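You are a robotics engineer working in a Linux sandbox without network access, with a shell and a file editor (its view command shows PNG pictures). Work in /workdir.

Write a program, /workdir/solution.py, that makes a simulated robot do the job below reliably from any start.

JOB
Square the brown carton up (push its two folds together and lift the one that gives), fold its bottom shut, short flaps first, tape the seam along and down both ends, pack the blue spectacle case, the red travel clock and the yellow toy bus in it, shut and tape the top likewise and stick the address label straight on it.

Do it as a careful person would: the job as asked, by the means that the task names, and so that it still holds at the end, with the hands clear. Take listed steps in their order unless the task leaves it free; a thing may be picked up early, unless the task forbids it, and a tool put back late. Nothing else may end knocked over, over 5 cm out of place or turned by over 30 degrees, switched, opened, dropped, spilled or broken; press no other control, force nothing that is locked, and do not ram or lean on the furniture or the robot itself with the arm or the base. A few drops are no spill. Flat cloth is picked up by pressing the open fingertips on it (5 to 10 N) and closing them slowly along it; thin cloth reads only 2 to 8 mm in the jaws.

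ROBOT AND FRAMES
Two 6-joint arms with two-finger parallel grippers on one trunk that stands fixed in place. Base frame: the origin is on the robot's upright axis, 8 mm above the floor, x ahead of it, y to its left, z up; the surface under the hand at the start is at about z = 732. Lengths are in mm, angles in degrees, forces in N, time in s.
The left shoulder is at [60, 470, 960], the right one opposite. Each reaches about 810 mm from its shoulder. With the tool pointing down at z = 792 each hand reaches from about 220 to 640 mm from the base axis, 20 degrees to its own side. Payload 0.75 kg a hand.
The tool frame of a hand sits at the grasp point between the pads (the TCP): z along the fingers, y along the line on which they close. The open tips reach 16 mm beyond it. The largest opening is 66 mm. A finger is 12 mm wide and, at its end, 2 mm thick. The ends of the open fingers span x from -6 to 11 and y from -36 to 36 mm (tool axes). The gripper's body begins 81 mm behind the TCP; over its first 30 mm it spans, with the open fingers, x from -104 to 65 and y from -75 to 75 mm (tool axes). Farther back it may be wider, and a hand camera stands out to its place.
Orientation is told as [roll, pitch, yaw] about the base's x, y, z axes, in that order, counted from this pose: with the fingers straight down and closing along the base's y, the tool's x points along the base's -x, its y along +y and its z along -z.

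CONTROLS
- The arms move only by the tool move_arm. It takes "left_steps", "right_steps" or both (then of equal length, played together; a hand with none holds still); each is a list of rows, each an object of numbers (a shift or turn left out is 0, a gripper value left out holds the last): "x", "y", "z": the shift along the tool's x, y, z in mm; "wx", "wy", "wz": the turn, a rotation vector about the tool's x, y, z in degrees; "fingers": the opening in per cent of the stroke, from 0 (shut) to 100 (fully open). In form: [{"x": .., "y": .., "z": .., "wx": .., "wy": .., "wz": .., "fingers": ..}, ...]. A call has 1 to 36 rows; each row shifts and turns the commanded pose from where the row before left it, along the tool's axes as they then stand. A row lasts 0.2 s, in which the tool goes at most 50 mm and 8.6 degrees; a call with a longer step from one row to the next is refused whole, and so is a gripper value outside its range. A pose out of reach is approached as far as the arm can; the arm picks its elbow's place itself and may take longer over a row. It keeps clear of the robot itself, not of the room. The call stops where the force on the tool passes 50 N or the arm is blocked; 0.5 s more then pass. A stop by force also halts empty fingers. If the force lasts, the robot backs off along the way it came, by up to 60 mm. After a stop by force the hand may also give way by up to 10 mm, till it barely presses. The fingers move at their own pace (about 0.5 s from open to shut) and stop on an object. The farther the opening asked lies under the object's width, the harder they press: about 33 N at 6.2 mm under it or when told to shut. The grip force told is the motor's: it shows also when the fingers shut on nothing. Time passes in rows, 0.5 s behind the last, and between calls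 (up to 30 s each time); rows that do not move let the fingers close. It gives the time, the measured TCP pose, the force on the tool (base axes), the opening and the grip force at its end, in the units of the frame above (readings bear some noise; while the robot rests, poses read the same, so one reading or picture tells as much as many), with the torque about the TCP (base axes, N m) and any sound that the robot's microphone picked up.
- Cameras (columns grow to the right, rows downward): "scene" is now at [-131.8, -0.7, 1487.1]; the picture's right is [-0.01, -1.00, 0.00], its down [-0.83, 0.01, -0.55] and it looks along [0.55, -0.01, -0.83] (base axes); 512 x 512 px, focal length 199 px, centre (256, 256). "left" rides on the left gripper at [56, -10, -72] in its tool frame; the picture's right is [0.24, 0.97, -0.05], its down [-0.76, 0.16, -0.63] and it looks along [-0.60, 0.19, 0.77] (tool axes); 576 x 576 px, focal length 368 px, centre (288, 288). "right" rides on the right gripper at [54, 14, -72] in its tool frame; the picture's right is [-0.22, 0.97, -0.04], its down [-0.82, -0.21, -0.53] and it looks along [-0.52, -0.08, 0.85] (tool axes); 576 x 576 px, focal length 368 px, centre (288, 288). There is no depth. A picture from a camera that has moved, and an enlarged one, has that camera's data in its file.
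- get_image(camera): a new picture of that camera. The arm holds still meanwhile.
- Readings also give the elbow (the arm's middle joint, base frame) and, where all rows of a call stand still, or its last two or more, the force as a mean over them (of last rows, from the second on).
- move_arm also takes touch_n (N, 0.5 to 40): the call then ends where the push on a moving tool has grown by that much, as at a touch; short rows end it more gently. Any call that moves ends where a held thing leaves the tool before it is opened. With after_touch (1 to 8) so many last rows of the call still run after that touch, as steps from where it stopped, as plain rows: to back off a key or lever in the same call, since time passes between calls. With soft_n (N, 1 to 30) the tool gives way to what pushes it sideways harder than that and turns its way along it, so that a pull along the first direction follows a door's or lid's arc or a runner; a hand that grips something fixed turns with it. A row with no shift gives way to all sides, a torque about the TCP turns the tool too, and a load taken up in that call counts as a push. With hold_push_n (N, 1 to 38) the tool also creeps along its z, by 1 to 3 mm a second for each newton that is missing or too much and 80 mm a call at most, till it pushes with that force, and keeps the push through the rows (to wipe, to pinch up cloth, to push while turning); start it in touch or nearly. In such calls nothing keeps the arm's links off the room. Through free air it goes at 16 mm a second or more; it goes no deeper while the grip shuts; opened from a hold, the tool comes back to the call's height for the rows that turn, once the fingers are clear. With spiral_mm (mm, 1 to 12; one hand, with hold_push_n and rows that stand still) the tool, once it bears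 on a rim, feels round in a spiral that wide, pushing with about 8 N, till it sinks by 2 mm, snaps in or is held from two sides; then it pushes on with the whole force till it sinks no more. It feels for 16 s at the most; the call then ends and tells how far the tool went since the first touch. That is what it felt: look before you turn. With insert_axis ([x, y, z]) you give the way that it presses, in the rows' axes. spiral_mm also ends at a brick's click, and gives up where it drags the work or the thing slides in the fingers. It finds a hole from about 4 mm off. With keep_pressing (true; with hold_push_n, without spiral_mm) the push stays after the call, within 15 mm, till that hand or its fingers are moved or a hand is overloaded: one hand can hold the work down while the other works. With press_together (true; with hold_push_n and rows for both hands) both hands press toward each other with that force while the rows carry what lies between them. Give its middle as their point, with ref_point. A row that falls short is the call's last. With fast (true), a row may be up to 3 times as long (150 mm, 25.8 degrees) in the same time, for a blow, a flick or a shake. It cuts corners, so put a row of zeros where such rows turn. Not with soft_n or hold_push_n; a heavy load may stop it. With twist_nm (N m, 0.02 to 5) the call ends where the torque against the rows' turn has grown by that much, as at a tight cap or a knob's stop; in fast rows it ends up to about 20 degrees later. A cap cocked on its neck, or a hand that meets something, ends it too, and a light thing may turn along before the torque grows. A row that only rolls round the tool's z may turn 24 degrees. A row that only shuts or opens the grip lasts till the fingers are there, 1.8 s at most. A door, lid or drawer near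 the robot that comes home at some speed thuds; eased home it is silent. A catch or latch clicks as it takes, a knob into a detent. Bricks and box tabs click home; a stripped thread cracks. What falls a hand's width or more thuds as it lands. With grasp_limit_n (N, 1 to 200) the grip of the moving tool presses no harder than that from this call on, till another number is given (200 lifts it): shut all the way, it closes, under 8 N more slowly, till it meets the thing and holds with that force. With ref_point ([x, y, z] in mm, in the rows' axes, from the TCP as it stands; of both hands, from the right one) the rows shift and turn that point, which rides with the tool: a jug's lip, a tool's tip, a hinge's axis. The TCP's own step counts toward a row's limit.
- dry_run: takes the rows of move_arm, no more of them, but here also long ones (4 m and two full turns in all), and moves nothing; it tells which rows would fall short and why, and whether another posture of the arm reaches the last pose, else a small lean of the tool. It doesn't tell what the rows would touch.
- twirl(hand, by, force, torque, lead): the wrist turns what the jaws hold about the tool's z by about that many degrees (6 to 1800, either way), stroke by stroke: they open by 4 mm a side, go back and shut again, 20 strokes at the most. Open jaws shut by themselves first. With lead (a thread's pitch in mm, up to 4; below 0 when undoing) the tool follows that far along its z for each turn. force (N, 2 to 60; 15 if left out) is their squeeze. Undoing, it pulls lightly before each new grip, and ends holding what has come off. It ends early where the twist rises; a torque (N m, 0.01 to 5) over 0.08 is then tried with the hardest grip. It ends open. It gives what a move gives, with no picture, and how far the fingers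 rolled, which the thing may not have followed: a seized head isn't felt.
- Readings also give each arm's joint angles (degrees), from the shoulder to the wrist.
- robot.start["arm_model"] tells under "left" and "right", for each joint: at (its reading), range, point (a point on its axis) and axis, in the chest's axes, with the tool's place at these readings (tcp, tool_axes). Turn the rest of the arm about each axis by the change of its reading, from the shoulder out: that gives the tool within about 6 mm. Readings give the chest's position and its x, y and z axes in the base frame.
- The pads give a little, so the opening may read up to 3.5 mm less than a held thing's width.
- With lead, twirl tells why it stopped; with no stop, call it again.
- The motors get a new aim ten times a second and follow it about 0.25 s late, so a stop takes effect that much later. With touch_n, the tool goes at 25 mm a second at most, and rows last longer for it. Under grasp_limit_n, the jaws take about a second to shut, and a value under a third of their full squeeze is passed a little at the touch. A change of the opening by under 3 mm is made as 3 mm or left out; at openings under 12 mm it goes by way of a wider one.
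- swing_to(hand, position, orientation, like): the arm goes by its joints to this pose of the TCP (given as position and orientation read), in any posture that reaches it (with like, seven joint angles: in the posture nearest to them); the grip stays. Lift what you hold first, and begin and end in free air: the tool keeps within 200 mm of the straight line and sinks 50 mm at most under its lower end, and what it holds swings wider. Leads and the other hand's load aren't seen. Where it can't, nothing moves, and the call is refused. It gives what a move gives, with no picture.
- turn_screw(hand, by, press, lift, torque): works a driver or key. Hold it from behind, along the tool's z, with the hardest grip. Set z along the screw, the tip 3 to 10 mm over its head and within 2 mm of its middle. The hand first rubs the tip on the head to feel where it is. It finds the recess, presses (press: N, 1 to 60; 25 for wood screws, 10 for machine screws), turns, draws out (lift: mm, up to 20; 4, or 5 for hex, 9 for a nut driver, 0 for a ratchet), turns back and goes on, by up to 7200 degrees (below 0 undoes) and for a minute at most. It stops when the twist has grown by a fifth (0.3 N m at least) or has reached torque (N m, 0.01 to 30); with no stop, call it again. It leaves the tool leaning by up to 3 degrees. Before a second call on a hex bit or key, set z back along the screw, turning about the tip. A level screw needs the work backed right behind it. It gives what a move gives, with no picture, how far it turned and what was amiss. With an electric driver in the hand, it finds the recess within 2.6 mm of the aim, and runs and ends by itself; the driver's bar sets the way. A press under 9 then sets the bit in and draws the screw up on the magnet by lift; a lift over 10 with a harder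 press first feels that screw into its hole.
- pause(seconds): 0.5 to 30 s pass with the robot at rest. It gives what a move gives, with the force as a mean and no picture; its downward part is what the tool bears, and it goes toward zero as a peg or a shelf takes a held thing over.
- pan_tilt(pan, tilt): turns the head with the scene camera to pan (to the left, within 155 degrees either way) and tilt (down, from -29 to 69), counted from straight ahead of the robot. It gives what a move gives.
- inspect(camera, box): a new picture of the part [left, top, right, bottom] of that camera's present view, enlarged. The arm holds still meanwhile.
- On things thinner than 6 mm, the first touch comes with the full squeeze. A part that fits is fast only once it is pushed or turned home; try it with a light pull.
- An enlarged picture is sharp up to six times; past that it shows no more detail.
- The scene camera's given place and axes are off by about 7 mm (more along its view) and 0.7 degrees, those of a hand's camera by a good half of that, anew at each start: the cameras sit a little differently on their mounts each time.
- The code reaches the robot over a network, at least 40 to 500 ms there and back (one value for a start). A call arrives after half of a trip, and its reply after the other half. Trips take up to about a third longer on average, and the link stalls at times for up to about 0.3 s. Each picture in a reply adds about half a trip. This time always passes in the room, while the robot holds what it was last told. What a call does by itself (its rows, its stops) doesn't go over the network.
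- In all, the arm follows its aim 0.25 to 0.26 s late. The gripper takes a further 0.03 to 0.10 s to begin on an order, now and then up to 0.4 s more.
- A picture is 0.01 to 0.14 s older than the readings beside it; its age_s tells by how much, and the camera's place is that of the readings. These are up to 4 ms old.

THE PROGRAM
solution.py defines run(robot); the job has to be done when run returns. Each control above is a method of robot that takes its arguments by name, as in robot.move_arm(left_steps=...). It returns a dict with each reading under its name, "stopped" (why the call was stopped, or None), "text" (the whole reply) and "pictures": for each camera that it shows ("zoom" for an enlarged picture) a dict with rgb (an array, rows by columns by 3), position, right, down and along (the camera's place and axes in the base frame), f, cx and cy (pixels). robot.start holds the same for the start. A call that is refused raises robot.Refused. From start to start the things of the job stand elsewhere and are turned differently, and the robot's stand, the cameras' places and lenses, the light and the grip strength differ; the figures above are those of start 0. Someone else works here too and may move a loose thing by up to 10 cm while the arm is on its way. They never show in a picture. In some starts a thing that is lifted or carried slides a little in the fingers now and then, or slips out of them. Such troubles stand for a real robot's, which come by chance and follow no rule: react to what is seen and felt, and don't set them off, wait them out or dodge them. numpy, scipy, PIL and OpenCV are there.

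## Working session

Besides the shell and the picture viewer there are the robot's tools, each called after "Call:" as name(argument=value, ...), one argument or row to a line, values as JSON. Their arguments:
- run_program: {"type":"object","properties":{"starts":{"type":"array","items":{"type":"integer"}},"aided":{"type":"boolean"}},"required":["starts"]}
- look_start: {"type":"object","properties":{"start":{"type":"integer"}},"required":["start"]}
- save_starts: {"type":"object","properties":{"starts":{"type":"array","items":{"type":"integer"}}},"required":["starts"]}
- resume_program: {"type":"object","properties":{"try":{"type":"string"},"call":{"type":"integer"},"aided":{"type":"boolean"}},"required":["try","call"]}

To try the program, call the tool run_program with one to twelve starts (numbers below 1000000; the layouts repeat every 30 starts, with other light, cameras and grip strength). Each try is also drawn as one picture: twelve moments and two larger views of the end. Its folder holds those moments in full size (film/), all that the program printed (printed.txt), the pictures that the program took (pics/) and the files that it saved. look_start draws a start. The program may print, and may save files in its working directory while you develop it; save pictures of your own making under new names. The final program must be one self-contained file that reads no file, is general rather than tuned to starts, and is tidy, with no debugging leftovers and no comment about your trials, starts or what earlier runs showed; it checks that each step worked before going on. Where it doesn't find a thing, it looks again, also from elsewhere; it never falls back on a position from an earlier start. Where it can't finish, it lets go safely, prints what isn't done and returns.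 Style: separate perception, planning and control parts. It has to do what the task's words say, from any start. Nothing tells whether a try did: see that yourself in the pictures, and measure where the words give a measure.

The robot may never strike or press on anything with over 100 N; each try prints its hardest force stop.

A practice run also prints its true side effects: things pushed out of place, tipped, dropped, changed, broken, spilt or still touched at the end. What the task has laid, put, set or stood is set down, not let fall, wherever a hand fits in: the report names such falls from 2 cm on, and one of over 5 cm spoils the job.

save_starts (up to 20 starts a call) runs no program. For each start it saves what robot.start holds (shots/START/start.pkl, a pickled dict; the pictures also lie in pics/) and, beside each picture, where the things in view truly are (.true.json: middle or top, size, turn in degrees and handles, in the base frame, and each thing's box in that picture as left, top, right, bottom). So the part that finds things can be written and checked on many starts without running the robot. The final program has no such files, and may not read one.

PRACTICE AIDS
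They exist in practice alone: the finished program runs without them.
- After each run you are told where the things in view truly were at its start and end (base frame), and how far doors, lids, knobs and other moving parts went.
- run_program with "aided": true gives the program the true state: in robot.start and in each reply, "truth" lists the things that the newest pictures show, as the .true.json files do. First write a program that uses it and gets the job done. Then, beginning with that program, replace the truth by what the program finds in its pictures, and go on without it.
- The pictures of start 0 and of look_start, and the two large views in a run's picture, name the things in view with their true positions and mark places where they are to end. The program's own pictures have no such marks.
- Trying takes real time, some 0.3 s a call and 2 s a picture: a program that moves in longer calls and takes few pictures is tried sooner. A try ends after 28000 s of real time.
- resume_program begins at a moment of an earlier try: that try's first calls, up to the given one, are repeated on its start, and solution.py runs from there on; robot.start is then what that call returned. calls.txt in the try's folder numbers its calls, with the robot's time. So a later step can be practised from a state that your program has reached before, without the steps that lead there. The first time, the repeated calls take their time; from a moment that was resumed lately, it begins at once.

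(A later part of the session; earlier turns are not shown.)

```bash
cd /workdir; bash dev/l.sh 136_start164 stand_up | cut -c1-170 | head -50
```

```text
## 136_start164
== stand_up done #133 t=303
#136 t=323 view bw=102 lw=78 rw=78 [329,-145,857] -43 90
  carton q=0.29 len=2490 [332,-150,854] yaw -43.8 corner 78.7 [1,1,0,-1]
#137 push_through L [260,-41,890] sf[-2,0,-1] F[0,-1,2] w0 R [523,-175,888] sf[1,-1,0] F[0,0,0] w0
#138 push_through L [274,-53,892] sf[4,2,-3] F[-4,5,2] w0 R [506,-168,891] sf[-2,3,-2] F[4,1,0] w0
#139 push_through L [275,-57,894] sf[7,4,-5] F[-6,6,3] w0 R [501,-165,891] sf[-1,1,-2] F[6,1,-1] w0
#140 push_through L [275,-60,897] sf[10,6,-9] F[-8,8,6] w0 R [499,-164,891] sf[-1,2,-2] F[6,0,1] w0
#141 bend_flaps L [256,-39,982] sf[-3,0,-3] F[1,-1,-1] w0 R [529,-179,981] sf[1,1,-2] F[-1,0,-2] w0
#144 t=343 view  [334,-156,857] -40 90
  carton q=0.32 len=3800 [336,-161,854] yaw -41.2 corner 86.5 [1,1,0,2]
#147 t=357 view bw=94 lw=86 rw=86 [334,-156,857] -40 90
  carton q=0.31 len=3095 [336,-161,854] yaw -41.2 corner 86.5 [1,1,0,2]
#148 push_through L [295,-19,946] sf[-3,0,-1] F[1,0,1] w0 R [484,-188,942] sf[4,-3,2] F[4,2,1] w0
#149 push_through L [305,-27,948] sf[-4,0,-2] F[-2,3,-1] w0 R [477,-182,948] sf[1,0,-2] F[4,1,0] w0
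#150 push_through L [304,-27,937] sf[-3,0,1] F[0,0,1] w0 R [477,-183,939] sf[2,-1,-2] F[-2,0,-1] w0
#151 push_through L [313,-46,936] sf[6,3,1] F[-7,8,0] w0 R [467,-176,937] sf[-6,9,0] F[8,-2,1] w0
#152 push_through L [313,-46,936] sf[6,3,1] F[-8,8,-1] w0 R [467,-176,937] sf[-6,9,0] F[9,-2,1] w0
#153 push_through L [313,-46,936] sf[6,3,1] F[-6,9,1] w0 R [467,-176,937] sf[-6,9,0] F[9,-2,2] w0
#154 push_through L [313,-46,936] sf[7,3,1] F[-8,8,0] w0 R [466,-175,937] sf[-5,8,0] F[9,-2,2] w0
#155 push_through L [310,-42,928] sf[3,4,-5] F[-2,-1,4] w45 R [464,-171,923] sf[3,-1,0] F[3,-2,7] w45
#156 push_through L [310,-41,920] sf[2,4,-10] F[-1,1,7] w66 R [466,-172,913] sf[2,-1,-3] F[3,-2,12] w66
#157 push_through L [310,-41,919] sf[2,4,-9] F[0,-2,8] w66 R [466,-172,913] sf[2,-1,-2] F[3,-1,12] w66
#158 push_through L [310,-40,919] sf[1,4,-9] F[-2,-1,6] w66 R [467,-172,912] sf[2,-2,-2] F[3,-1,11] w66
#159 push_through L [310,-40,919] sf[1,4,-9] F[-2,1,7] w66 R [466,-172,912] sf[2,-2,-2] F[2,-1,11] w66
#160 push_through L [313,-41,910] sf[1,3,-9] F[-2,4,16] w66 R [466,-171,910] sf[0,-1,-9] F[4,0,18] w66
#161 push_through L [314,-42,909] sf[1,3,-13] F[-3,3,19] w66 R [466,-171,909] sf[-1,0,-13] F[2,-1,20] w66
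#162 push_through L [318,-42,904] sf[-4,3,-38] F[-12,21,39] w64 R [469,-168,905] sf[-3,-3,-39] F[-3,-7,43] w66
#163 push_through L [294,-20,974] sf[-2,0,-3] F[0,-1,-2] w66 R [487,-193,969] sf[1,2,1] F[-4,-3,-2] w66
#166 t=388 view  [341,-165,857] -39 90
  carton q=0.34 len=3729 [342,-171,854] yaw -39.2 corner 86.5 [-1,42,-2,37]
#169 t=404 view btf=2 bw=94 lbf=39 lw=86 rbf=42 rw=86 [341,-165,857] -39 90
  carton q=0.33 len=3052 [342,-171,854] yaw -39.2 corner 86.5 [-1,42,-2,37]
#170 push_through L [295,-33,945] sf[-1,2,0] F[0,0,1] w0 R [495,-195,947] sf[1,-1,-3] F[4,3,1] w0
#171 push_through L [306,-39,949] sf[-3,1,-2] F[-2,3,-1] w0 R [485,-186,949] sf[1,-1,-2] F[4,2,1] w0
#172 push_through L [305,-39,938] sf[-2,1,0] F[0,-1,1] w0 R [485,-186,941] sf[2,-3,-4] F[0,0,2] w0
#173 push_through L [324,-55,938] sf[-3,1,-1] F[-2,3,0] w0 R [467,-172,937] sf[1,0,-1] F[3,3,1] w0
#174 push_through L [320,-50,928] sf[-4,1,-5] F[2,-4,2] w45 R [472,-175,924] sf[2,-2,-1] F[0,0,3] w45
#175 push_through L [318,-50,921] sf[-4,2,-11] F[0,-1,6] w66 R [475,-178,916] sf[1,-1,-6] F[0,-1,10] w66
#176 push_through L [319,-50,921] sf[-4,2,-11] F[0,-1,8] w66 R [475,-178,915] sf[1,-1,-5] F[0,-1,11] w66
#177 push_through L [319,-49,920] sf[-4,2,-10] F[-1,0,6] w66 R [475,-178,915] sf[1,-1,-5] F[1,0,10] w66
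#178 push_through L [318,-49,920] sf[-4,1,-9] F[-1,0,8] w66 R [475,-178,915] sf[1,-1,-5] F[0,0,9] w66
#179 push_through L [320,-50,913] sf[-3,1,-11] F[-4,4,17] w66 R [474,-177,912] sf[-2,0,-10] F[3,-1,17] w66
#180 push_through L [320,-51,912] sf[-3,1,-15] F[-2,4,21] w66 R [474,-177,911] sf[-2,0,-14] F[2,-1,19] w66
#181 push_through L [324,-52,907] sf[-7,2,-41] F[-11,22,41] w64 R [475,-174,905] sf[-3,-2,-40] F[-4,-8,43] w66
#182 push_through L [296,-33,974] sf[-2,2,-3] F[0,0,-1] w66 R [495,-197,969] sf[0,2,2] F[-4,-2,-1] w66
#185 t=432 view  [341,-168,857] -39 90
  carton q=0.34 len=3750 [342,-172,854] yaw -39.5 corner 86 [-1,43,-2,40]
#188 t=446 view btf=2 bw=94 lbf=41 lw=86 rbf=42 rw=86 [341,-168,857] -39 90
  carton q=0.32 len=3047 [342,-172,854] yaw -39.5 corner 86 [-1,43,-2,40]
```

```bash
cd /workdir; ls -l --time-style=full-iso runs/136_start153/{cp_get_ready.pkl,cp_stick_label.pkl,film.png,log.txt,solution.py} runs/136_start167/{log.txt,film.png} runs/136_start151/{log.txt,film.png} runs/135_start136/log.txt
```

```text
-rw-r--r-- 1 agent agent    4181 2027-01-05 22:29:14.572602985 +0000 runs/135_start136/log.txt
-rw-r--r-- 1 agent agent 1179241 1970-01-01 00:00:00.000000000 +0000 runs/136_start151/film.png
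-rw-r--r-- 1 agent agent   10209 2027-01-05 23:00:02.163278376 +0000 runs/136_start151/log.txt
-rw-r--r-- 1 agent agent   34375 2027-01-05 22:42:37.460574305 +0000 runs/136_start153/cp_get_ready.pkl
-rw-r--r-- 1 agent agent   35074 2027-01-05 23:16:17.658583222 +0000 runs/136_start153/cp_stick_label.pkl
-rw-r--r-- 1 agent agent 1125721 1970-01-01 00:00:00.000000000 +0000 runs/136_start153/film.png
-rw-r--r-- 1 agent agent   39417 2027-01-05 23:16:17.658583222 +0000 runs/136_start153/log.txt
-rw-r--r-- 1 agent agent  180237 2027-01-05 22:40:06.100073833 +0000 runs/136_start153/solution.py
-rw-r--r-- 1 agent agent 1112433 1970-01-01 00:00:00.000000000 +0000 runs/136_start167/film.png
-rw-r--r-- 1 agent agent   45656 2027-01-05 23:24:42.339340808 +0000 runs/136_start167/log.txt
```

```bash
cd /workdir; sed -n 176,237p src/q_job.py; sed -n '/^def plan_shearing/,/^def plan_one_short/p' src/j_plan_flaps.py | head -90; grep -n "^def \|^class " src/j_plan_flaps.py
```

```text
    @persistent
    def pinch_short_flaps(self, pinches):
        """Fold both flaps in and pinch one or both far past square, so that they stay down."""
        self.set_square()
        rests = {k: 90 if side in pinches else max(self.scene.carton.flaps[k], HALF_SHUT)
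                 for side, k in SHORT_FLAPS.items()}
        angles = self.bend_flaps(functools.partial(plan_short_flaps, pinching=pinches), closing_slacks, rests, pinches)
        if angles.min() < 35:
            self.set_square()
            self.fold_singly()
            raise Mishap('a short flap did not go in')
        return angles

    def fold_short_flaps(self):
        """The bottom's must not rise inside. Of the top's, only one can be pinched past what is packed."""
        for attempt, allowed in enumerate((1, 3, 5, 8, 11, 16)):
            carton = self.scene.carton
            if carton.under:
                lacking = 90 - self.pinch_short_flaps({'right' if attempt % 3 == 2 else 'left': 8 if attempt else 11}).max()
            else:
                pinches = {side: 14 if 45 < carton.flaps[k] < 86 else 19 for side, k in SHORT_FLAPS.items()}
                lacking = np.maximum(90 - self.pinch_short_flaps(pinches), 0).sum() - 6
            if lacking < allowed:
                return
        raise Trouble('the short flaps do not stay down')

    @persistent
    def fold_long_flaps(self):
        """False if they jam against the short ones."""
        carton = self.scene.carton
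        holder = min(SIDES, key=lambda side: carton.flaps[SHORT_FLAPS[side]])
        planner = functools.partial(plan_first_long_flap, holder=holder)
        if carton.under and max(carton.flaps[[FRONT, BACK]]) < 38 and planner(carton, self.scene.boxes()):
            if self.bend_flaps(planner, closing_slacks, {LONG_FLAPS[OTHER[holder]]: FOLDED}).max() < 28:
                return False
        angles = self.bend_flaps(plan_long_flaps, closing_slacks, {FRONT: FOLDED, BACK: FOLDED})
        if angles.min() < 34 and angles.max() > 20:
            raise Mishap('the long flaps do not stay in')
        return angles.max() > 20

    @persistent
    def fold_shut(self):
        self.fold_short_flaps()
        if not self.fold_long_flaps():
            raise Mishap('the long flaps jam')

    @persistent
    def spread_flaps(self):
        if self.bend_flaps(plan_spreading, filling_slacks, {FRONT: SPREAD, BACK: SPREAD}).max() > SPREAD + 11:
            raise Mishap('the long flaps do not stay apart')

    @persistent
    def turn_over(self):
        """Lay the carton on its side, and then stand it on its taped end."""
        carton = self.look_over(self.scene.carton, shapes=self.scene.carton.tumbled())
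        if not carton.under:
            self.bring_to_site([shape for base in sites(self.scene.table)
                                for shape in carton._replace(base=base).tumbled() if shape.lying], site_slacks)
        if not self.scene.carton.under or self.settle(filling_slacks).lying or not self.scene.carton.under:
            raise Mishap('the carton has not come round')

def plan_shearing(carton, boxes, beyond):
    """The hands push on the end walls along the open tube's longer diagonal, till it is so far beyond square."""
    def spots(shape):
        return {side: shape.hinge(k).at((40 * sense, -BOARD - 5, -12)) for side, k in SHORT_FLAPS.items()}

    def ways(side):
        ahead = unit(first[OTHER[side]] - first[side])
        stroke = ((-28, 90, 0), (-22, 0, 0), (0, 0, 0), (way / 2, 0, 1), (way, 0, 2), (-22, 0, 0), (-28, 90, 0))
        for cant, plumb in itertools.product((0, 18), over_short_flap(carton, side)):
            axes = from_rotvec(cant * carton.base.R[:, 0]) @ plumb
            yield [Goal(tip_pose(first[side] + far * ahead + height * UP, axes), 0, force * ahead)
                   for far, height, force in stroke]

    sense = np.copysign(1, 90 - carton.corner)
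    first, last = spots(carton), spots(carton._replace(corner=90 + sense * beyond))
    way = (norm(first['left'] - first['right']) - norm(last['left'] - last['right'])) / 2
    return choose_ways(ways, boxes, 0)


def plan_short_flaps(carton, boxes, pinching=SIDES):
    """Each hand folds its short flap in with one finger. One that is to pinch it ends astride of flap and wall."""
    def ways(side):
        flap, pinches = Flap(carton, SHORT_FLAPS[side], 1), side in pinching
        depth, widths = PINCH_DEPTH if pinches else 4, pinches * np.array([0] * 5 + [45] + [WIDEST] * 7)
        spots = flap.stroke((25, 50, 70, 85, 92))
        spots += [(flap.hinge.at((0, inside, height)), -down * UP) for inside, height, down in
                  ((37, -depth, 6), (34, -depth, 6), (42, 0, 0), (42, 80, 0))]
        for axes in over_short_flap(carton, side):
            closing = axes[:, 1] * np.sign(axes[:, 1] @ flap.hinge.R[:, 1])
            yield [Goal(tip_pose(spot - closing * width / 2 - 6 * axes[:, 0], axes), width, push)
                   for (spot, push), width in zip(spots, widths)]

    return choose_ways(ways, boxes)


def plan_one_short_flap(carton, boxes, side):
13:def inward(frame, side):
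18:class Flap:
49:def over_short_flap(carton, side):
55:def over_long_flap(carton, side, leans, cants):
61:def plan_shearing(carton, boxes, beyond):
80:def plan_short_flaps(carton, boxes, pinching=SIDES):
96:def plan_one_short_flap(carton, boxes, side):
107:def long_strokes(carton, side, along=0.0):
115:def in_turn(plan, carton, holder):
125:def plan_long_flaps(carton, boxes):
132:def plan_first_long_flap(carton, boxes, holder):
150:def plan_spreading(carton, boxes):
161:def pressing(spot, axes, width, push, height=60):
165:def plan_seam_hold(carton, boxes):
172:def plan_side_hold(carton, boxes):
184:def gun_grasp(lean=GUN_LEANS[0]):
189:def gun_load(grasp):
194:class Track(namedtuple('Track', 'x z normal pitch off', defaults=[0.0])):
244:def taping_slack(carton, boxes, seat):
250:def plan_gun_halt(scene, seat):
258:def plan_end_view(carton, boxes):
264:def site_slacks(scene, carton, boxes):
276:def taping_slacks(scene, carton, boxes):
286:def closing_slacks(scene, carton, boxes):
293:def plan_towing(carton, site, boxes):
313:class Squeeze(namedtuple('Squeeze', 'frame axes')):
333:def squeezing_axes(side):
347:def pivots(carton, site):
357:def plan_squeeze(frames, boxes, twists=()):
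377:def plan_carrying(carton, site, boxes):
```

```bash
cd /workdir; bash dev/l.sh 136_start164 stand_up | grep -v push_through | tail -n +14 | cut -c1-150; bash dev/l.sh 136_start169 stand_up | grep -v push_through | cut -c1-150; for r in runs/136_start* runs/132_start*; do echo -n "$r: "; sed -n '/== stand_up/,/== shut_bottom/p' $r/log.txt | grep -o "corner [0-9.]*" | uniq | awk '{printf "%s ",$2}'; echo; done
```

```text
#185 t=432 view  [341,-168,857] -39 90
  carton q=0.34 len=3750 [342,-172,854] yaw -39.5 corner 86 [-1,43,-2,40]
#188 t=446 view btf=2 bw=94 lbf=41 lw=86 rbf=42 rw=86 [341,-168,857] -39 90
  carton q=0.32 len=3047 [342,-172,854] yaw -39.5 corner 86 [-1,43,-2,40]
#203 t=473 view  [341,-169,857] -39 90
  carton q=0.34 len=3734 [342,-174,854] yaw -39.3 corner 86.3 [-1,42,-2,40]
#206 t=488 view bw=94 lbf=43 lw=86 rbf=42 rw=86 [341,-169,857] -39 90
  carton q=0.33 len=3030 [342,-174,854] yaw -39.3 corner 86.3 [-1,42,-2,40]
#222 t=516 view rbf=42 [340,-172,857] -38 90
  carton q=0.34 len=3733 [341,-176,854] yaw -39 corner 86.2 [-1,42,-2,40]
#225 t=532 view btf=2 bw=94 lbf=43 lw=86 rbf=42 rw=86 [340,-172,857] -38 90
  carton q=0.32 len=2939 [341,-176,854] yaw -39 corner 86.2 [-1,42,-2,40]
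#238 t=557 view rbf=43 [339,-173,857] -37 90
  carton q=0.34 len=3637 [341,-179,854] yaw -38.3 corner 86.2 [-1,45,-2,40]
#241 t=572 view btf=2 bw=94 lbf=44 lw=86 rbf=43 rw=86 [339,-173,857] -37 90
  carton q=0.32 len=2829 [341,-179,854] yaw -38.3 corner 86.2 [-1,45,-2,40]
#257 t=600 view rbf=43 [339,-176,857] -37 90
  carton q=0.35 len=3740 [340,-181,854] yaw -38 corner 86.3 [-1,43,-2,40]
  File "solution.py",line 3688,in run
  File "solution.py",line 2508,in attempts
  File "solution.py",line 3320,in fold_shut
  File "solution.py",line 3302,in fold_short_flaps
<run_path>.Trouble: the short flaps do not stay down

PRINT FAILED shut_bottom #257 Trouble('the short flaps do not stay down')
## 136_start169
== stand_up done #135 t=319
#138 t=340 view bw=102 lw=78 rw=78 [343,-151,868] -39 90
  carton q=0.27 len=2191 [344,-155,867] yaw -39.3 corner 77.5 [0,1,1,0]
#143 bend_flaps L [257,-52,995] sf[-1,1,-2] F[-1,0,-1] w0 R [543,-169,993] sf[1,0,0] F[-4,-2,-2] w0
#146 t=361 view  [355,-164,868] -37 90
  carton q=0.30 len=3548 [353,-167,867] yaw -37.3 corner 86.7 [0,-1,1,2]
#149 t=376 view bw=92 lw=88 rw=88 [355,-164,868] -37 90
  carton q=0.28 len=2893 [354,-167,867] yaw -37 corner 86.7 [0,-1,1,2]
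#162 t=404 view  [351,-165,868] -39 90
  carton q=0.32 len=3642 [352,-169,867] yaw -39 corner 85.3 [-2,40,-1,35]
#165 t=420 view btf=2 bw=95 lbf=38 lw=85 rbf=39 rw=85 [351,-165,868] -39 90
  carton q=0.28 len=1995 [351,-169,867] yaw -39 corner 85.3 [-2,40,-1,35]
#170 bend_flaps L [261,-65,994] sf[-2,0,-2] F[-2,4,-2] w0 R [541,-171,992] sf[1,0,0] F[-4,-2,-1] w0
#173 t=441 view rbf=39 [355,-169,868] -39 90
  carton q=0.31 len=3634 [355,-173,867] yaw -39.2 corner 88.3 [-2,40,-1,35]
#176 t=455 view btf=2 bw=92 lbf=38 lw=88 rbf=39 rw=88 [355,-169,868] -39 90
  carton q=0.30 len=3040 [355,-173,867] yaw -39.2 corner 88.3 [-2,40,-1,35]
#187 bend_flaps L [356,-77,995] sf[1,2,-1] F[-1,4,-2] w0 R [506,-197,985] sf[1,0,-1] F[-4,-2,-2] w0
#190 t=482 view  [359,-171,868] -39 90
  carton q=0.32 len=3713 [358,-175,867] yaw -39 corner 86 [-1,39,-1,54]
PRINT Once more,since a short flap did not go in.
#193 t=498 view bw=94 lbf=52 lw=86 rbf=39 rw=86 [359,-171,868] -39 90
  carton q=0.30 len=3113 [358,-175,867] yaw -39 corner 86 [-1,39,-1,54]
#207 t=527 view rbf=42 [356,-169,868] -39 90
  carton q=0.32 len=3593 [355,-173,867] yaw -39.7 corner 85.8 [-2,42,-1,46]
#210 t=543 view bw=94 lbf=52 lw=86 rbf=42 rw=86 [356,-169,868] -39 90
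  carton q=0.31 len=2957 [356,-173,867] yaw -39.5 corner 85.8 [-2,42,-1,46]
#223 t=571 view  [357,-169,868] -39 90
  carton q=0.33 len=3486 [357,-173,867] yaw -39.2 corner 86.2 [-1,46,-1,45]
#227 t=588 view bw=94 lbf=52 lw=86 rbf=44 rw=86 [357,-169,868] -39 90
  carton q=0.31 len=2819 [356,-173,867] yaw -39.4 corner 86.2 [-1,46,-1,45]
#240 t=616 view  [354,-167,868] -39 90
  carton q=0.32 len=3490 [354,-172,867] yaw -39.5 corner 85.8 [-2,46,-1,46]
#243 t=630 view bw=94 lbf=52 lw=86 rbf=44 rw=86 [354,-167,868] -39 90
  carton q=0.31 len=2806 [354,-172,867] yaw -39.5 corner 85.8 [-2,46,-1,46]
#256 t=658 view rbf=44 [354,-168,868] -39 90
  carton q=0.32 len=3502 [354,-172,867] yaw -39.7 corner 86.2 [-2,46,-1,45]
#259 t=672 view bw=93 lbf=52 lw=87 rbf=44 rw=87 [354,-168,868] -39 90
  carton q=0.31 len=2855 [354,-172,867] yaw -39.7 corner 86.2 [-2,46,-1,45]
#272 t=699 view rbf=48 [352,-170,868] -39 90
  carton q=0.31 len=3602 [352,-173,867] yaw -39.7 corner 86.5 [-2,48,0,57]
#275 t=713 view bw=93 lbf=52 lw=87 rbf=48 rw=87 [352,-170,868] -39 90
  carton q=0.30 len=2957 [352,-173,867] yaw -39.7 corner 86.5 [-2,48,0,57]
#288 t=741 view rbf=48 [352,-170,868] -39 90
  carton q=0.32 len=3439 [351,-173,867] yaw -39.4 corner 86 [-2,49,-1,53]
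  File "solution.py",line 3688,in run
  File "solution.py",line 2508,in attempts
  File "solution.py",line 3320,in fold_shut
  File "solution.py",line 3302,in fold_short_flaps
<run_path>.Trouble: the short flaps do not stay down

PRINT FAILED shut_bottom #288 Trouble('the short flaps do not stay down')
runs/136_start151: 
runs/136_start153: 73.8 89.0 87.0 86.5 
runs/136_start154: 76.8 89.5 87.6 87.3 
runs/136_start156: 78.0 90.8 87.2 87.5 
runs/136_start157: 80.7 89.8 90.0 87.8 
runs/136_start164: 78.7 86.5 86.0 86.3 86.2 86.3 
runs/136_start167: 73.2 84.0 86.5 86.8 86.7 
runs/136_start169: 77.5 86.7 85.3 88.3 86.0 85.8 86.2 85.8 86.2 86.5 86.0 
runs/136_start172: 76.7 91.8 85.5 90.8 88.3 87.5 
runs/136_start173: 73.9 87.0 87.5 88.2 
runs/136_start174: 77.1 91.7 89.8 89.7 
runs/136_start176: 74.6 88.8 85.2 84.5 88.0 85.7 
runs/132_start100: 74.6 88.7 87.3 87.2 
runs/132_start101: 
runs/132_start102: 77.4 88.2 85.8 85.3 85.5 87.7 87.8 
runs/132_start103: 73.6 85.8 86.8 86.7 
runs/132_start105: 74.6 88.2 88.7 87.8 88.2 87.5 
runs/132_start106: 74.9 89.5 87.5 88.2 
runs/132_start108: 72.9 92.0 86.8 86.2 
runs/132_start90: 72.3 87.5 86.5 87.2 
runs/132_start92: 74.2 90.0 87.5 87.8 
runs/132_start95: 73.8 87.2 87.0 88.5 
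runs/132_start98: 74.6 87.5 87.2 86.7 
runs/132_start99: 76.1 88.7 87.0 87.5 
```

```bash
cd /workdir; sed -n 1,59p src/j_plan_flaps.py; sed -n 96,106p src/j_plan_flaps.py; sed -n 286,292p src/j_plan_flaps.py; bash dev/l.sh 136_start169 stand_up | sed -n '/^#149/,/^#162/p' | cut -c1-150
```

```text
# ======================================================================================
# Planning: folding, taping and carrying
# ======================================================================================

SHORT_FLAPS = {'left': LEFT, 'right': RIGHT}
LONG_FLAPS = {'left': BACK, 'right': FRONT}
PINCH_DEPTH = 27.0
HOLD = 19.0                         # the force with which a hand holds the carton down
HALF_SHUT = 58.0                    # where a short flap rests that has been pushed in but not pinched
SPREAD, FOLDED = -38.0, 47.0        # where the long flaps rest for packing, and once they have been folded down


def inward(frame, side):
    """The heading from a hand's end of the carton to its middle."""
    return frame.yaw + 90 - 90 * SIDES[side]


class Flap:
    """One free flap of the standing carton, to be bent inward (sense 1) or outward (-1) by a fingertip.

    The fingertip is so far along the hinge from its middle."""

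    def __init__(self, carton, k, sense, along=0.0):
        self.hinge = carton._replace(corner=90).hinge(k) @ upright(along, 0, 0, 0)
        self.rest, self.sense = carton.flaps[k], sense
        self.length, self.radius = (LENGTH, 46.0) if k in (FRONT, BACK) else (WIDTH, 37.0)

    def spot(self, angle, off=0.0):
        """Where the fingertip touches the flap at some angle, or stands off it."""
        return self.hinge.at(rot_x(-angle) @ (0, -BOARD / 2 - self.sense * (BOARD + off), self.radius))

    def push(self, angle):
        """The force that holds it there. The crease is elastic at first and then yields."""
        moment = np.clip(0.049 * self.sense * (angle - self.rest), 0, max(0.31 + 0.018 * self.sense * angle, 0))
        return self.hinge.R @ rot_x(-angle) @ EY * self.sense * moment * self.length / self.radius

    def stroke(self, angles):
        """Spots and pushes that come down beside the flap and bend it through some angles.

        A flap that leans against the stroke is first carried upright by its edge."""
        leaning = max(-self.sense * self.rest, 0)
        out, low = 25 + FLAP * sin(leaning), FLAP * cos(leaning) - 26
        way = [((out, 70 if self.sense > 0 and leaning < 10 else 100), NO_PUSH), ((out, low), NO_PUSH),
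               ((out - 12, low + 2), NO_PUSH), ((14, self.radius), self.push(0))]
        return ([(self.hinge.at((0, -self.sense * beside, height)), push) for (beside, height), push in way]
                + [(self.spot(angle), self.push(angle)) for angle in angles])


def over_short_flap(carton, side):
    """Tool axes with the jaws closing along the seam."""
    return [tool_axes(inward(carton.base, side), lean, SIDES[side] * roll)
            for lean, roll in around((14, 20, 8, 26), (-90, 90))]


def over_long_flap(carton, side, leans, cants):
    """Tool axes that lean in from a hand's end of the carton, and a little from its side."""
    return [carton.base.R @ rot_x(-SIDES[side] * cant) @ tool_axes(90 - 90 * SIDES[side], lean)
            for lean, cant in around(leans, cants)]

def plan_one_short_flap(carton, boxes, side):
    """One hand folds its short flap in, while the other backs the far wall."""
    plan, other = plan_short_flaps(carton, boxes, ()), OTHER[side]
    if plan:
        start, hinge = plan.option[other][0], Flap(carton, SHORT_FLAPS[other], 1).hinge
        beside, against = (Goal(tip_pose(hinge.at((0, -out, -12)), start.pose.R), 0) for out in (25, BOARD + 2))
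        backing = [against._replace(push=goal.push * (-1, -1, 0)) for goal in plan.option[side][2:-2]]
        plan.option[other] = [start, beside, *backing, beside, start]
    return plan


def closing_slacks(scene, carton, boxes):
    """The same for it to be folded shut first."""
    yield from taping_slacks(scene, carton, boxes)
    yield plan_short_flaps(carton, boxes).slack
    yield plan_long_flaps(carton, boxes).slack


#149 t=376 view bw=92 lw=88 rw=88 [355,-164,868] -37 90
  carton q=0.28 len=2893 [354,-167,867] yaw -37 corner 86.7 [0,-1,1,2]
#150 push_through L [300,-29,959] sf[0,1,-1] F[1,0,1] w0 R [500,-196,961] sf[1,0,-2] F[5,2,0] w0
#151 push_through L [310,-35,961] sf[0,0,-1] F[-2,3,-1] w0 R [491,-189,962] sf[0,1,-2] F[4,1,1] w0
#152 push_through L [310,-36,952] sf[-1,0,0] F[1,-3,0] w0 R [490,-189,953] sf[1,0,-2] F[4,2,1] w0
#153 push_through L [323,-53,952] sf[6,3,-2] F[-6,8,1] w0 R [477,-181,951] sf[-6,7,-1] F[8,-1,2] w0
#154 push_through L [318,-50,941] sf[4,5,-4] F[-1,-3,4] w45 R [483,-188,937] sf[-5,9,0] F[3,-4,5] w44
#155 push_through L [315,-48,931] sf[6,4,-7] F[-2,0,7] w65 R [482,-186,926] sf[-3,7,-2] F[2,-3,10] w66
#156 push_through L [319,-50,925] sf[4,4,-10] F[-3,4,12] w66 R [482,-185,924] sf[-5,7,-9] F[2,-2,16] w66
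#157 push_through L [320,-50,923] sf[4,4,-12] F[-3,4,13] w66 R [482,-184,922] sf[-6,7,-12] F[0,-2,17] w66
#158 push_through L [326,-50,916] sf[-2,3,-37] F[-8,18,33] w64 R [484,-179,917] sf[-8,2,-38] F[-2,-8,38] w66
#159 push_through L [302,-28,987] sf[-1,0,-2] F[1,-1,-1] w66 R [500,-198,984] sf[1,2,1] F[-4,-2,-1] w66
#162 t=404 view  [351,-165,868] -39 90
```

```bash
cd /workdir; cat > tmp/e.py <<'E'
import sys; sys.path.insert(0,'/workdir/dev')
from sub import *
sub('j_','''        self.length, self.radius = (LENGTH, 46.0) if k in (FRONT, BACK) else (WIDTH, 37.0)
''','''        self.length, self.radius = (LENGTH, 46.0) if k in (FRONT, BACK) else (WIDTH, 37.0 if carton.under else 52.0)
''')
sub('j_','''    The fingertip is so far along the hinge from its middle."""''','''    The fingertip is so far along the hinge from its middle. The open tube's short flaps need a long lever,
    since their edges have to wedge it square."""''')
sub('j_',"flap, pinches = Flap(carton, SHORT_FLAPS[side], 1), side in pinching","flap, pinches = Flap(carton, SHORT_FLAPS[side], 1, 0 if carton.under else 10), side in pinching")
sub('q_',"abs(carton.corner - 90) > 4 + beyond / 6","abs(carton.corner - 90) > 3 + beyond / 6")
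E
python3 tmp/e.py; cat > tmp/x.py <<'E'
def trial(job):
    job.set_square=lambda:None
    job.scene.carton=job.scene.carton._replace(corner=88.)
    job.find_carton(job.scene.carton)
    print(job.pinch_short_flaps({'left':19,'right':19}))
E
python3 - <<'E'
s=open('/workdir/build.py').read()
s=s.replace("open('/workdir/solution.py','w')","if a[0]=='final': s=re.sub(r'(?m)^ +log\\(.*\\n','',s)\nopen('/workdir/solution.py','w')")
open('/workdir/build.py','w').write(s)
E
python3 build.py trial 136_start164 143 136_start169 145 tmp/x.py
```

```text
/workdir/runs/136_start164 []
/workdir/runs/136_start169 []
```

Call:
resume_program(
  try="136_start164",
  call=143,
  aided=true,
)

```text
start 164: the program ran to its end; ended at 343 s after 0 calls; force stops 0; side effects: none; picture: runs/137_start164/film.png
truly, at the start (base frame, mm): brown carton middle [376.0, -65.0, 737.0], turned -77.0 degrees; blue spectacle case middle [428.0, 314.0, 752.0], turned 45.0 degrees; brown carton inside top [333.0, -75.0, 809.0], turned -77.0 degrees; red travel clock middle [516.0, 237.0, 749.0], turned -53.0 degrees; yellow toy bus middle [358.0, 113.0, 755.0], turned -154.0 degrees; address label middle [542.0, 90.0, 810.0], turned -83.0 degrees; brown carton back bottom flap middle [323.0, -221.0, 746.0], turned to 0.0 degrees (shut 90.0, open 0.0); brown carton front bottom flap middle [292.0, -84.0, 737.0], turned to 0.0 degrees (shut 90.0, open 0.0); brown carton left bottom flap middle [288.0, -49.0, 743.0], turned to 0.0 degrees (shut 90.0, open 0.0); brown carton back wall middle [407.0, -202.0, 746.0], turned to 178.0 degrees (shut 90.0, open 0.0); brown carton left wall middle [369.0, -31.0, 743.0], turned to 2.0 degrees (shut 90.0, open 0.0);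 brown carton back top flap middle [491.0, -183.0, 746.0], turned to 0.0 degrees (shut 90.0, open 0.0); brown carton front top flap middle [461.0, -46.0, 737.0], turned to 0.0 degrees (shut 90.0, open 0.0); brown carton left top flap middle [449.0, -13.0, 743.0], turned to 0.0 degrees (shut 90.0, open 0.0); label feeder middle [568.0, 93.0, 773.0], turned -83.0 degrees
truly, at the end (base frame, mm): brown carton middle [334.0, -156.0, 857.0], turned -40.0 degrees; blue spectacle case middle [428.0, 314.0, 752.0], turned 45.0 degrees; brown carton inside top [380.0, -101.0, 901.0], turned -40.0 degrees; red travel clock middle [516.0, 237.0, 749.0], turned -53.0 degrees; yellow toy bus middle [349.0, 356.0, 755.0], turned -128.0 degrees; address label middle [542.0, 90.0, 810.0], turned -83.0 degrees; brown carton front bottom flap middle [334.0, -156.0, 943.0], turned to 0.7 degrees (shut 90.0, open 0.0); brown carton right bottom flap middle [464.0, -173.0, 939.0], turned to 1.1 degrees (shut 90.0, open 0.0)
truly, parts that move: brown carton back bottom flap turns from 90 (shut) to 0 (open) degrees: 0 at the start, -13.8 to 0.5 on the way, 0.4 at the end; brown carton front bottom flap turns from 90 (shut) to 0 (open) degrees: 0 at the start, 0 to 0.7 on the way, 0.7 at the end; brown carton left bottom flap turns from 90 (shut) to 0 (open) degrees: 0 at the start, 0 to 10 on the way, 1.5 at the end; brown carton back wall turns from 90 (shut) to 0 (open) degrees: 178 at the start, 45 to 178 on the way, 93.6 at the end; brown carton left wall turns from 90 (shut) to 0 (open) degrees: 2 at the start, 2 to 135 on the way, 86.4 at the end; brown carton back top flap turns from 90 (shut) to 0 (open) degrees: 0 at the start, 0 to 0.2 on the way, 0.2 at the end; brown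 carton front top flap turns from 90 (shut) to 0 (open) degrees: 0 at the start, 0 to 2.9 on the way, 1.4 at the end; brown carton left top flap turns from 90 (shut) to 0 (open) degrees: 0 at the start, 0 to 0 on the way, 0 at the end
FAILED trial #143 AttributeError("Can't get local object 'trial.<locals>.<lambda>'")
```

```bash
cd /workdir; bash dev/l.sh 137_start164 | cut -c1-150; bash dev/l.sh 136_start151 square_up | cut -c1-150
```

```text
## 137_start164
resumed at 143
  File "solution.py",line 3689,in run
  File "solution.py",line 3689,in <lambda>
  File "solution.py",line 3706,in trial
  File "solution.py",line 2620,in find_carton
  File "solution.py",line 2588,in from_elsewhere
  File "solution.py",line 2620,in <lambda>
  File "solution.py",line 3674,in _look2
  File "solution.py",line 1212,in look_at_carton
  File "solution.py",line 3643,in _view2
  File "solution.py",line 3666,in dump
AttributeError: Can't get local object 'trial.<locals>.<lambda>'

PRINT FAILED trial #143 AttributeError("Can't get local object 'trial.<locals>.<lambda>'")
## 136_start151
== square_up done #103 t=239
#106 t=254 view bw=98 [372,-299,740] -73 0
  carton q=0.33 len=3577 [367,-297,739] yaw -71.8 corner 82.2 [0,0,0,0]
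site [365,-170,-34] bus
#107 t=254 view look<look_for bw=98   
fits [np.float64(1.17)]
found toy bus ([350,-28,757],-11,np.float64(1.17))
#110 t=273 view is_gone<straddle bw=98 lw=82   
there 0.51 248
#111 sinks_to L [350,-27,768] sf[1,0,0] F[0,0,1] w66
#112 sinks_to L [350,-27,757] sf[1,0,0] F[0,0,1] w66
#113 grasp L [350,-27,756] sf[1,0,1] F[-1,1,2] w30
#114 pick_up L [351,-28,809] sf[-1,1,-2] F[0,0,-2] w30
#116 set_down L [433,277,768] sf[-3,-2,-2] F[0,0,0] w30
#117 set_down L [432,277,763] sf[-2,-2,-2] F[1,-1,0] w30
#118 set_down L [433,277,757] sf[-3,-2,-1] F[0,1,0] w30
#119 release L [433,277,757] sf[-3,-2,-1] F[1,0,0] w30
#120 release L [433,277,757] sf[-3,-2,-1] F[1,0,1] w66
#121 withdraw L [432,276,817] sf[-2,-1,-1] F[0,-1,-1] w66
#123 t=300 view look<look_for bw=98   
fits [np.float64(1.09)]
found toy bus ([432,275,757],15,np.float64(1.09))
site [335,-130,-44]
#125 t=308 view bw=98 lw=82 [372,-299,740] -73 0
  carton q=0.31 len=2731 [367,-297,739] yaw -71.8 corner 82.2 [0,0,0,0]
#126 carry_by_flap R [299,-341,889] sf[1,2,1] F[0,0,0] w50
#127 grasp R [301,-340,891] sf[-1,1,-1] F[-1,-1,3] w8
#128 release R [301,-340,891] sf[-1,1,-1] F[-2,-1,3] w8
#129 release R [301,-340,890] sf[-1,1,0] F[0,-2,0] w66
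PRINT Once more,since the right hand has missed or lost what it was to hold.
#130 back_off R [301,-340,890] sf[-1,1,0] F[0,-1,0] w66
#131 withdraw R [299,-341,920] sf[0,2,3] F[0,0,-2] w66
#133 t=328 view bbf=-5 bw=106 [395,-278,740] -72 0
  carton q=0.32 len=3434 [390,-275,739] yaw -70.9 corner 73.2 [0,0,0,0]
site [335,-130,-44]
#135 t=346 view bbf=-5 bw=106 lw=74 [395,-278,740] -72 0
  carton q=0.28 len=2252 [391,-275,739] yaw -70.9 corner 73.2 [0,0,0,0]
#136 carry_by_flap R [331,-340,885] sf[1,2,0] F[-2,-1,0] w50
#137 grasp R [332,-341,886] sf[-1,2,-1] F[-1,-2,2] w3
#138 carry_by_flap R [332,-339,1008] sf[-1,1,1] F[1,0,-2] w2
#139 travel R [400,-97,985] sf[-3,2,-15] F[-3,0,16] w2
#141 set_down R [401,-97,983] sf[-3,2,-28] F[-4,-4,22] w2
#142 release R [402,-96,983] sf[-4,2,-28] F[-3,-2,22] w2
#143 release R [399,-94,966] sf[-1,0,-11] F[-1,-2,10] w40
#144 withdraw R [397,-94,1017] sf[0,0,-2] F[0,0,-1] w40
#146 t=377 view bbf=-9 btf=-4 bw=117 rw=63 [326,-160,793] -66 31
#147 t=377 view bbf=-9 btf=-4 bw=117 rw=63 [326,-160,793] -66 31
  carton q=0.35 len=1559 NONE
#148 t=377 view bbf=-9 btf=-4 bw=117 rw=63 [326,-160,793] -66 31
#149 t=377 view bbf=-9 btf=-4 bw=117 rw=63 [326,-160,793] -66 31
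  carton q=0.35 len=1707 NONE
#153 t=474 view bbf=-9 btf=-4 bw=117 rw=63 [326,-160,793] -66 31
#154 t=474 view bbf=-9 btf=-4 bw=117 rw=63 [326,-160,793] -66 31
  carton q=0.34 len=1628 NONE
#158 t=523 view bbf=-9 btf=-4 bw=117 rw=63 [326,-160,793] -66 31
#159 t=523 view bbf=-9 btf=-4 bw=117 rw=63 [326,-160,793] -66 31
  carton q=0.37 len=1785 NONE
  File "solution.py",line 3688,in run
  File "solution.py",line 2508,in attempts
  File "solution.py",line 3136,in stand_up
  File "solution.py",line 3130,in carry_by_flap
  File "solution.py",line 3109,in look_over
  File "solution.py",line 2621,in find_carton
<run_path>.Trouble: the carton is not to be seen in the shape that it should have

PRINT FAILED stand_up #162 Trouble('the carton is not to be seen in the shape that it should have')
```

```bash
cd /workdir; cat > tmp/x.py <<'E'
def trial(job):
    Folding.set_square=lambda s:None
    job.scene.carton=job.scene.carton._replace(corner=88.)
    job.find_carton(job.scene.carton)
    print(job.pinch_short_flaps({'left':19,'right':19}))
E
python3 build.py trial 136_start164 143 136_start169 145 tmp/x.py; ls runs/136_start151/*.png | tail -14; python3 dev/mont.py 2 500 runs/136_start151/p125*.png runs/136_start151/p133*.png runs/136_start151/p135*.png runs/136_start151/p146*.png
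```

```text
/workdir/runs/136_start164 []
/workdir/runs/136_start169 []
runs/136_start151/p107_look.png
runs/136_start151/p110_is_gone.png
runs/136_start151/p123_look.png
runs/136_start151/p125_look_at_carton.png
runs/136_start151/p133_look_at_carton.png
runs/136_start151/p135_look_at_carton.png
runs/136_start151/p146_look_at_carton.png
runs/136_start151/p147_look_at_carton.png
runs/136_start151/p148_look_at_carton.png
runs/136_start151/p149_look_at_carton.png
runs/136_start151/p153_look_at_carton.png
runs/136_start151/p154_look_at_carton.png
runs/136_start151/p158_look_at_carton.png
runs/136_start151/p159_look_at_carton.png
```

Call:
resume_program(
  try="136_start164",
  call=143,
  aided=true,
)

```text
start 164: the program ran to its end; ended at 384 s after 20 calls; force stops 0; side effects: none; picture: runs/138_start164/film.png
truly, at the start (base frame, mm): brown carton middle [376.0, -65.0, 737.0], turned -77.0 degrees; blue spectacle case middle [428.0, 314.0, 752.0], turned 45.0 degrees; brown carton inside top [333.0, -75.0, 809.0], turned -77.0 degrees; red travel clock middle [516.0, 237.0, 749.0], turned -53.0 degrees; yellow toy bus middle [358.0, 113.0, 755.0], turned -154.0 degrees; address label middle [542.0, 90.0, 810.0], turned -83.0 degrees; brown carton back bottom flap middle [323.0, -221.0, 746.0], turned to 0.0 degrees (shut 90.0, open 0.0); brown carton front bottom flap middle [292.0, -84.0, 737.0], turned to 0.0 degrees (shut 90.0, open 0.0); brown carton left bottom flap middle [288.0, -49.0, 743.0], turned to 0.0 degrees (shut 90.0, open 0.0); brown carton back wall middle [407.0, -202.0, 746.0], turned to 178.0 degrees (shut 90.0, open 0.0); brown carton left wall middle [369.0, -31.0, 743.0], turned to 2.0 degrees (shut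 90.0, open 0.0); brown carton back top flap middle [491.0, -183.0, 746.0], turned to 0.0 degrees (shut 90.0, open 0.0); brown carton front top flap middle [461.0, -46.0, 737.0], turned to 0.0 degrees (shut 90.0, open 0.0); brown carton left top flap middle [449.0, -13.0, 743.0], turned to 0.0 degrees (shut 90.0, open 0.0); label feeder middle [568.0, 93.0, 773.0], turned -83.0 degrees
truly, at the end (base frame, mm): brown carton middle [334.0, -159.0, 857.0], turned -41.0 degrees; blue spectacle case middle [428.0, 314.0, 752.0], turned 45.0 degrees; brown carton inside top [381.0, -104.0, 901.0], turned -41.0 degrees; red travel clock middle [516.0, 237.0, 749.0], turned -53.0 degrees; yellow toy bus middle [349.0, 356.0, 755.0], turned -128.0 degrees; address label middle [542.0, 90.0, 810.0], turned -83.0 degrees; brown carton front bottom flap middle [334.0, -158.0, 943.0], turned to 0.7 degrees (shut 90.0, open 0.0)
truly, parts that move: brown carton back bottom flap turns from 90 (shut) to 0 (open) degrees: 0 at the start, 0 to 0.4 on the way, 0.4 at the end; brown carton front bottom flap turns from 90 (shut) to 0 (open) degrees: 0 at the start, 0 to 0.7 on the way, 0.7 at the end; brown carton left bottom flap turns from 90 (shut) to 0 (open) degrees: 0 at the start, 0 to 159.8 on the way, 87.6 at the end; brown carton back wall turns from 90 (shut) to 0 (open) degrees: 178 at the start, 89.9 to 178 on the way, 92.1 at the end; brown carton left wall turns from 90 (shut) to 0 (open) degrees: 2 at the start, 2 to 90.1 on the way, 87.9 at the end; brown carton back top flap turns from 90 (shut) to 0 (open) degrees: 0 at the start, 0 to 2 on the way, 1.2 at the end; brown carton front top flap turns from 90 (shut) to 0 (open) degrees: 0 at the start, 0 to 2.5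 on the way, 1.3 at the end; brown carton left top flap turns from 90 (shut) to 0 (open) degrees: 0 at the start, 0 to 0 on the way, 0 at the end
[90.4 88.4]
```

```bash
cd /workdir; bash dev/l.sh 138_start164 | cut -c1-150
```

```text
## 138_start164
resumed at 143
#144 t=343 view  [334,-156,857] -40 90
  carton q=0.31 len=3748 [337,-161,854] yaw -41.3 corner 86.8 [1,1,0,-1]
#147 t=355 view bw=94 lw=86 rw=86 [334,-156,857] -40 90
  carton q=0.30 len=3069 [336,-161,854] yaw -41.3 corner 86.8 [1,1,0,-1]
#148 push_through L [288,-27,946] sf[-2,0,-1] F[0,-1,0] w0 R [493,-181,947] sf[2,-3,-2] F[5,2,0] w0
#149 push_through L [298,-34,948] sf[-3,-1,-1] F[-2,3,-2] w0 R [485,-175,948] sf[1,-1,-2] F[5,2,1] w0
#150 push_through L [298,-35,954] sf[-3,0,-1] F[0,1,-2] w0 R [485,-175,953] sf[2,-1,-1] F[-3,0,-1] w0
#151 push_through L [314,-58,951] sf[4,3,-1] F[-6,7,0] w0 R [469,-161,952] sf[-5,5,-2] F[8,0,1] w0
#152 push_through L [317,-57,941] sf[-1,4,-9] F[0,-4,4] w45 R [469,-162,934] sf[-3,5,-2] F[1,-1,4] w45
#153 push_through L [320,-57,920] sf[-3,3,-4] F[1,-2,5] w66 R [464,-158,916] sf[1,1,-1] F[1,0,5] w66
#154 push_through L [321,-56,902] sf[-1,0,1] F[-1,1,4] w66 R [461,-155,903] sf[1,1,0] F[2,0,5] w66
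#155 push_through L [321,-57,896] sf[-1,0,0] F[0,1,4] w66 R [461,-155,896] sf[1,1,0] F[1,-1,4] w66
#156 push_through L [312,-45,864] sf[-3,-2,1] F[2,-4,2] w66 R [468,-160,864] sf[5,-4,2] F[-1,3,4] w66
#157 push_through L [310,-44,862] sf[-3,-1,4] F[3,-6,1] w66 R [469,-162,862] sf[6,-4,4] F[-3,1,2] w66
#158 bend_flaps L [310,-42,861] sf[-3,-3,5] F[3,-3,1] w20 R [469,-162,859] sf[6,-4,6] F[-2,1,0] w18
#159 bend_flaps L [309,-42,861] sf[-2,-3,5] F[2,-3,1] w66 R [471,-166,860] sf[4,0,6] F[-3,0,0] w66
#160 bend_flaps L [316,-51,976] sf[-3,0,-3] F[-2,3,-2] w66 R [467,-161,978] sf[2,0,-6] F[-4,-2,-1] w66
#163 t=384 view  [334,-159,857] -41 90
  carton q=0.32 len=3677 [335,-164,854] yaw -41.5 corner 88 [2,88,-1,90]
PRINT [90.4 88.4]
== trial done #163 t=384
```

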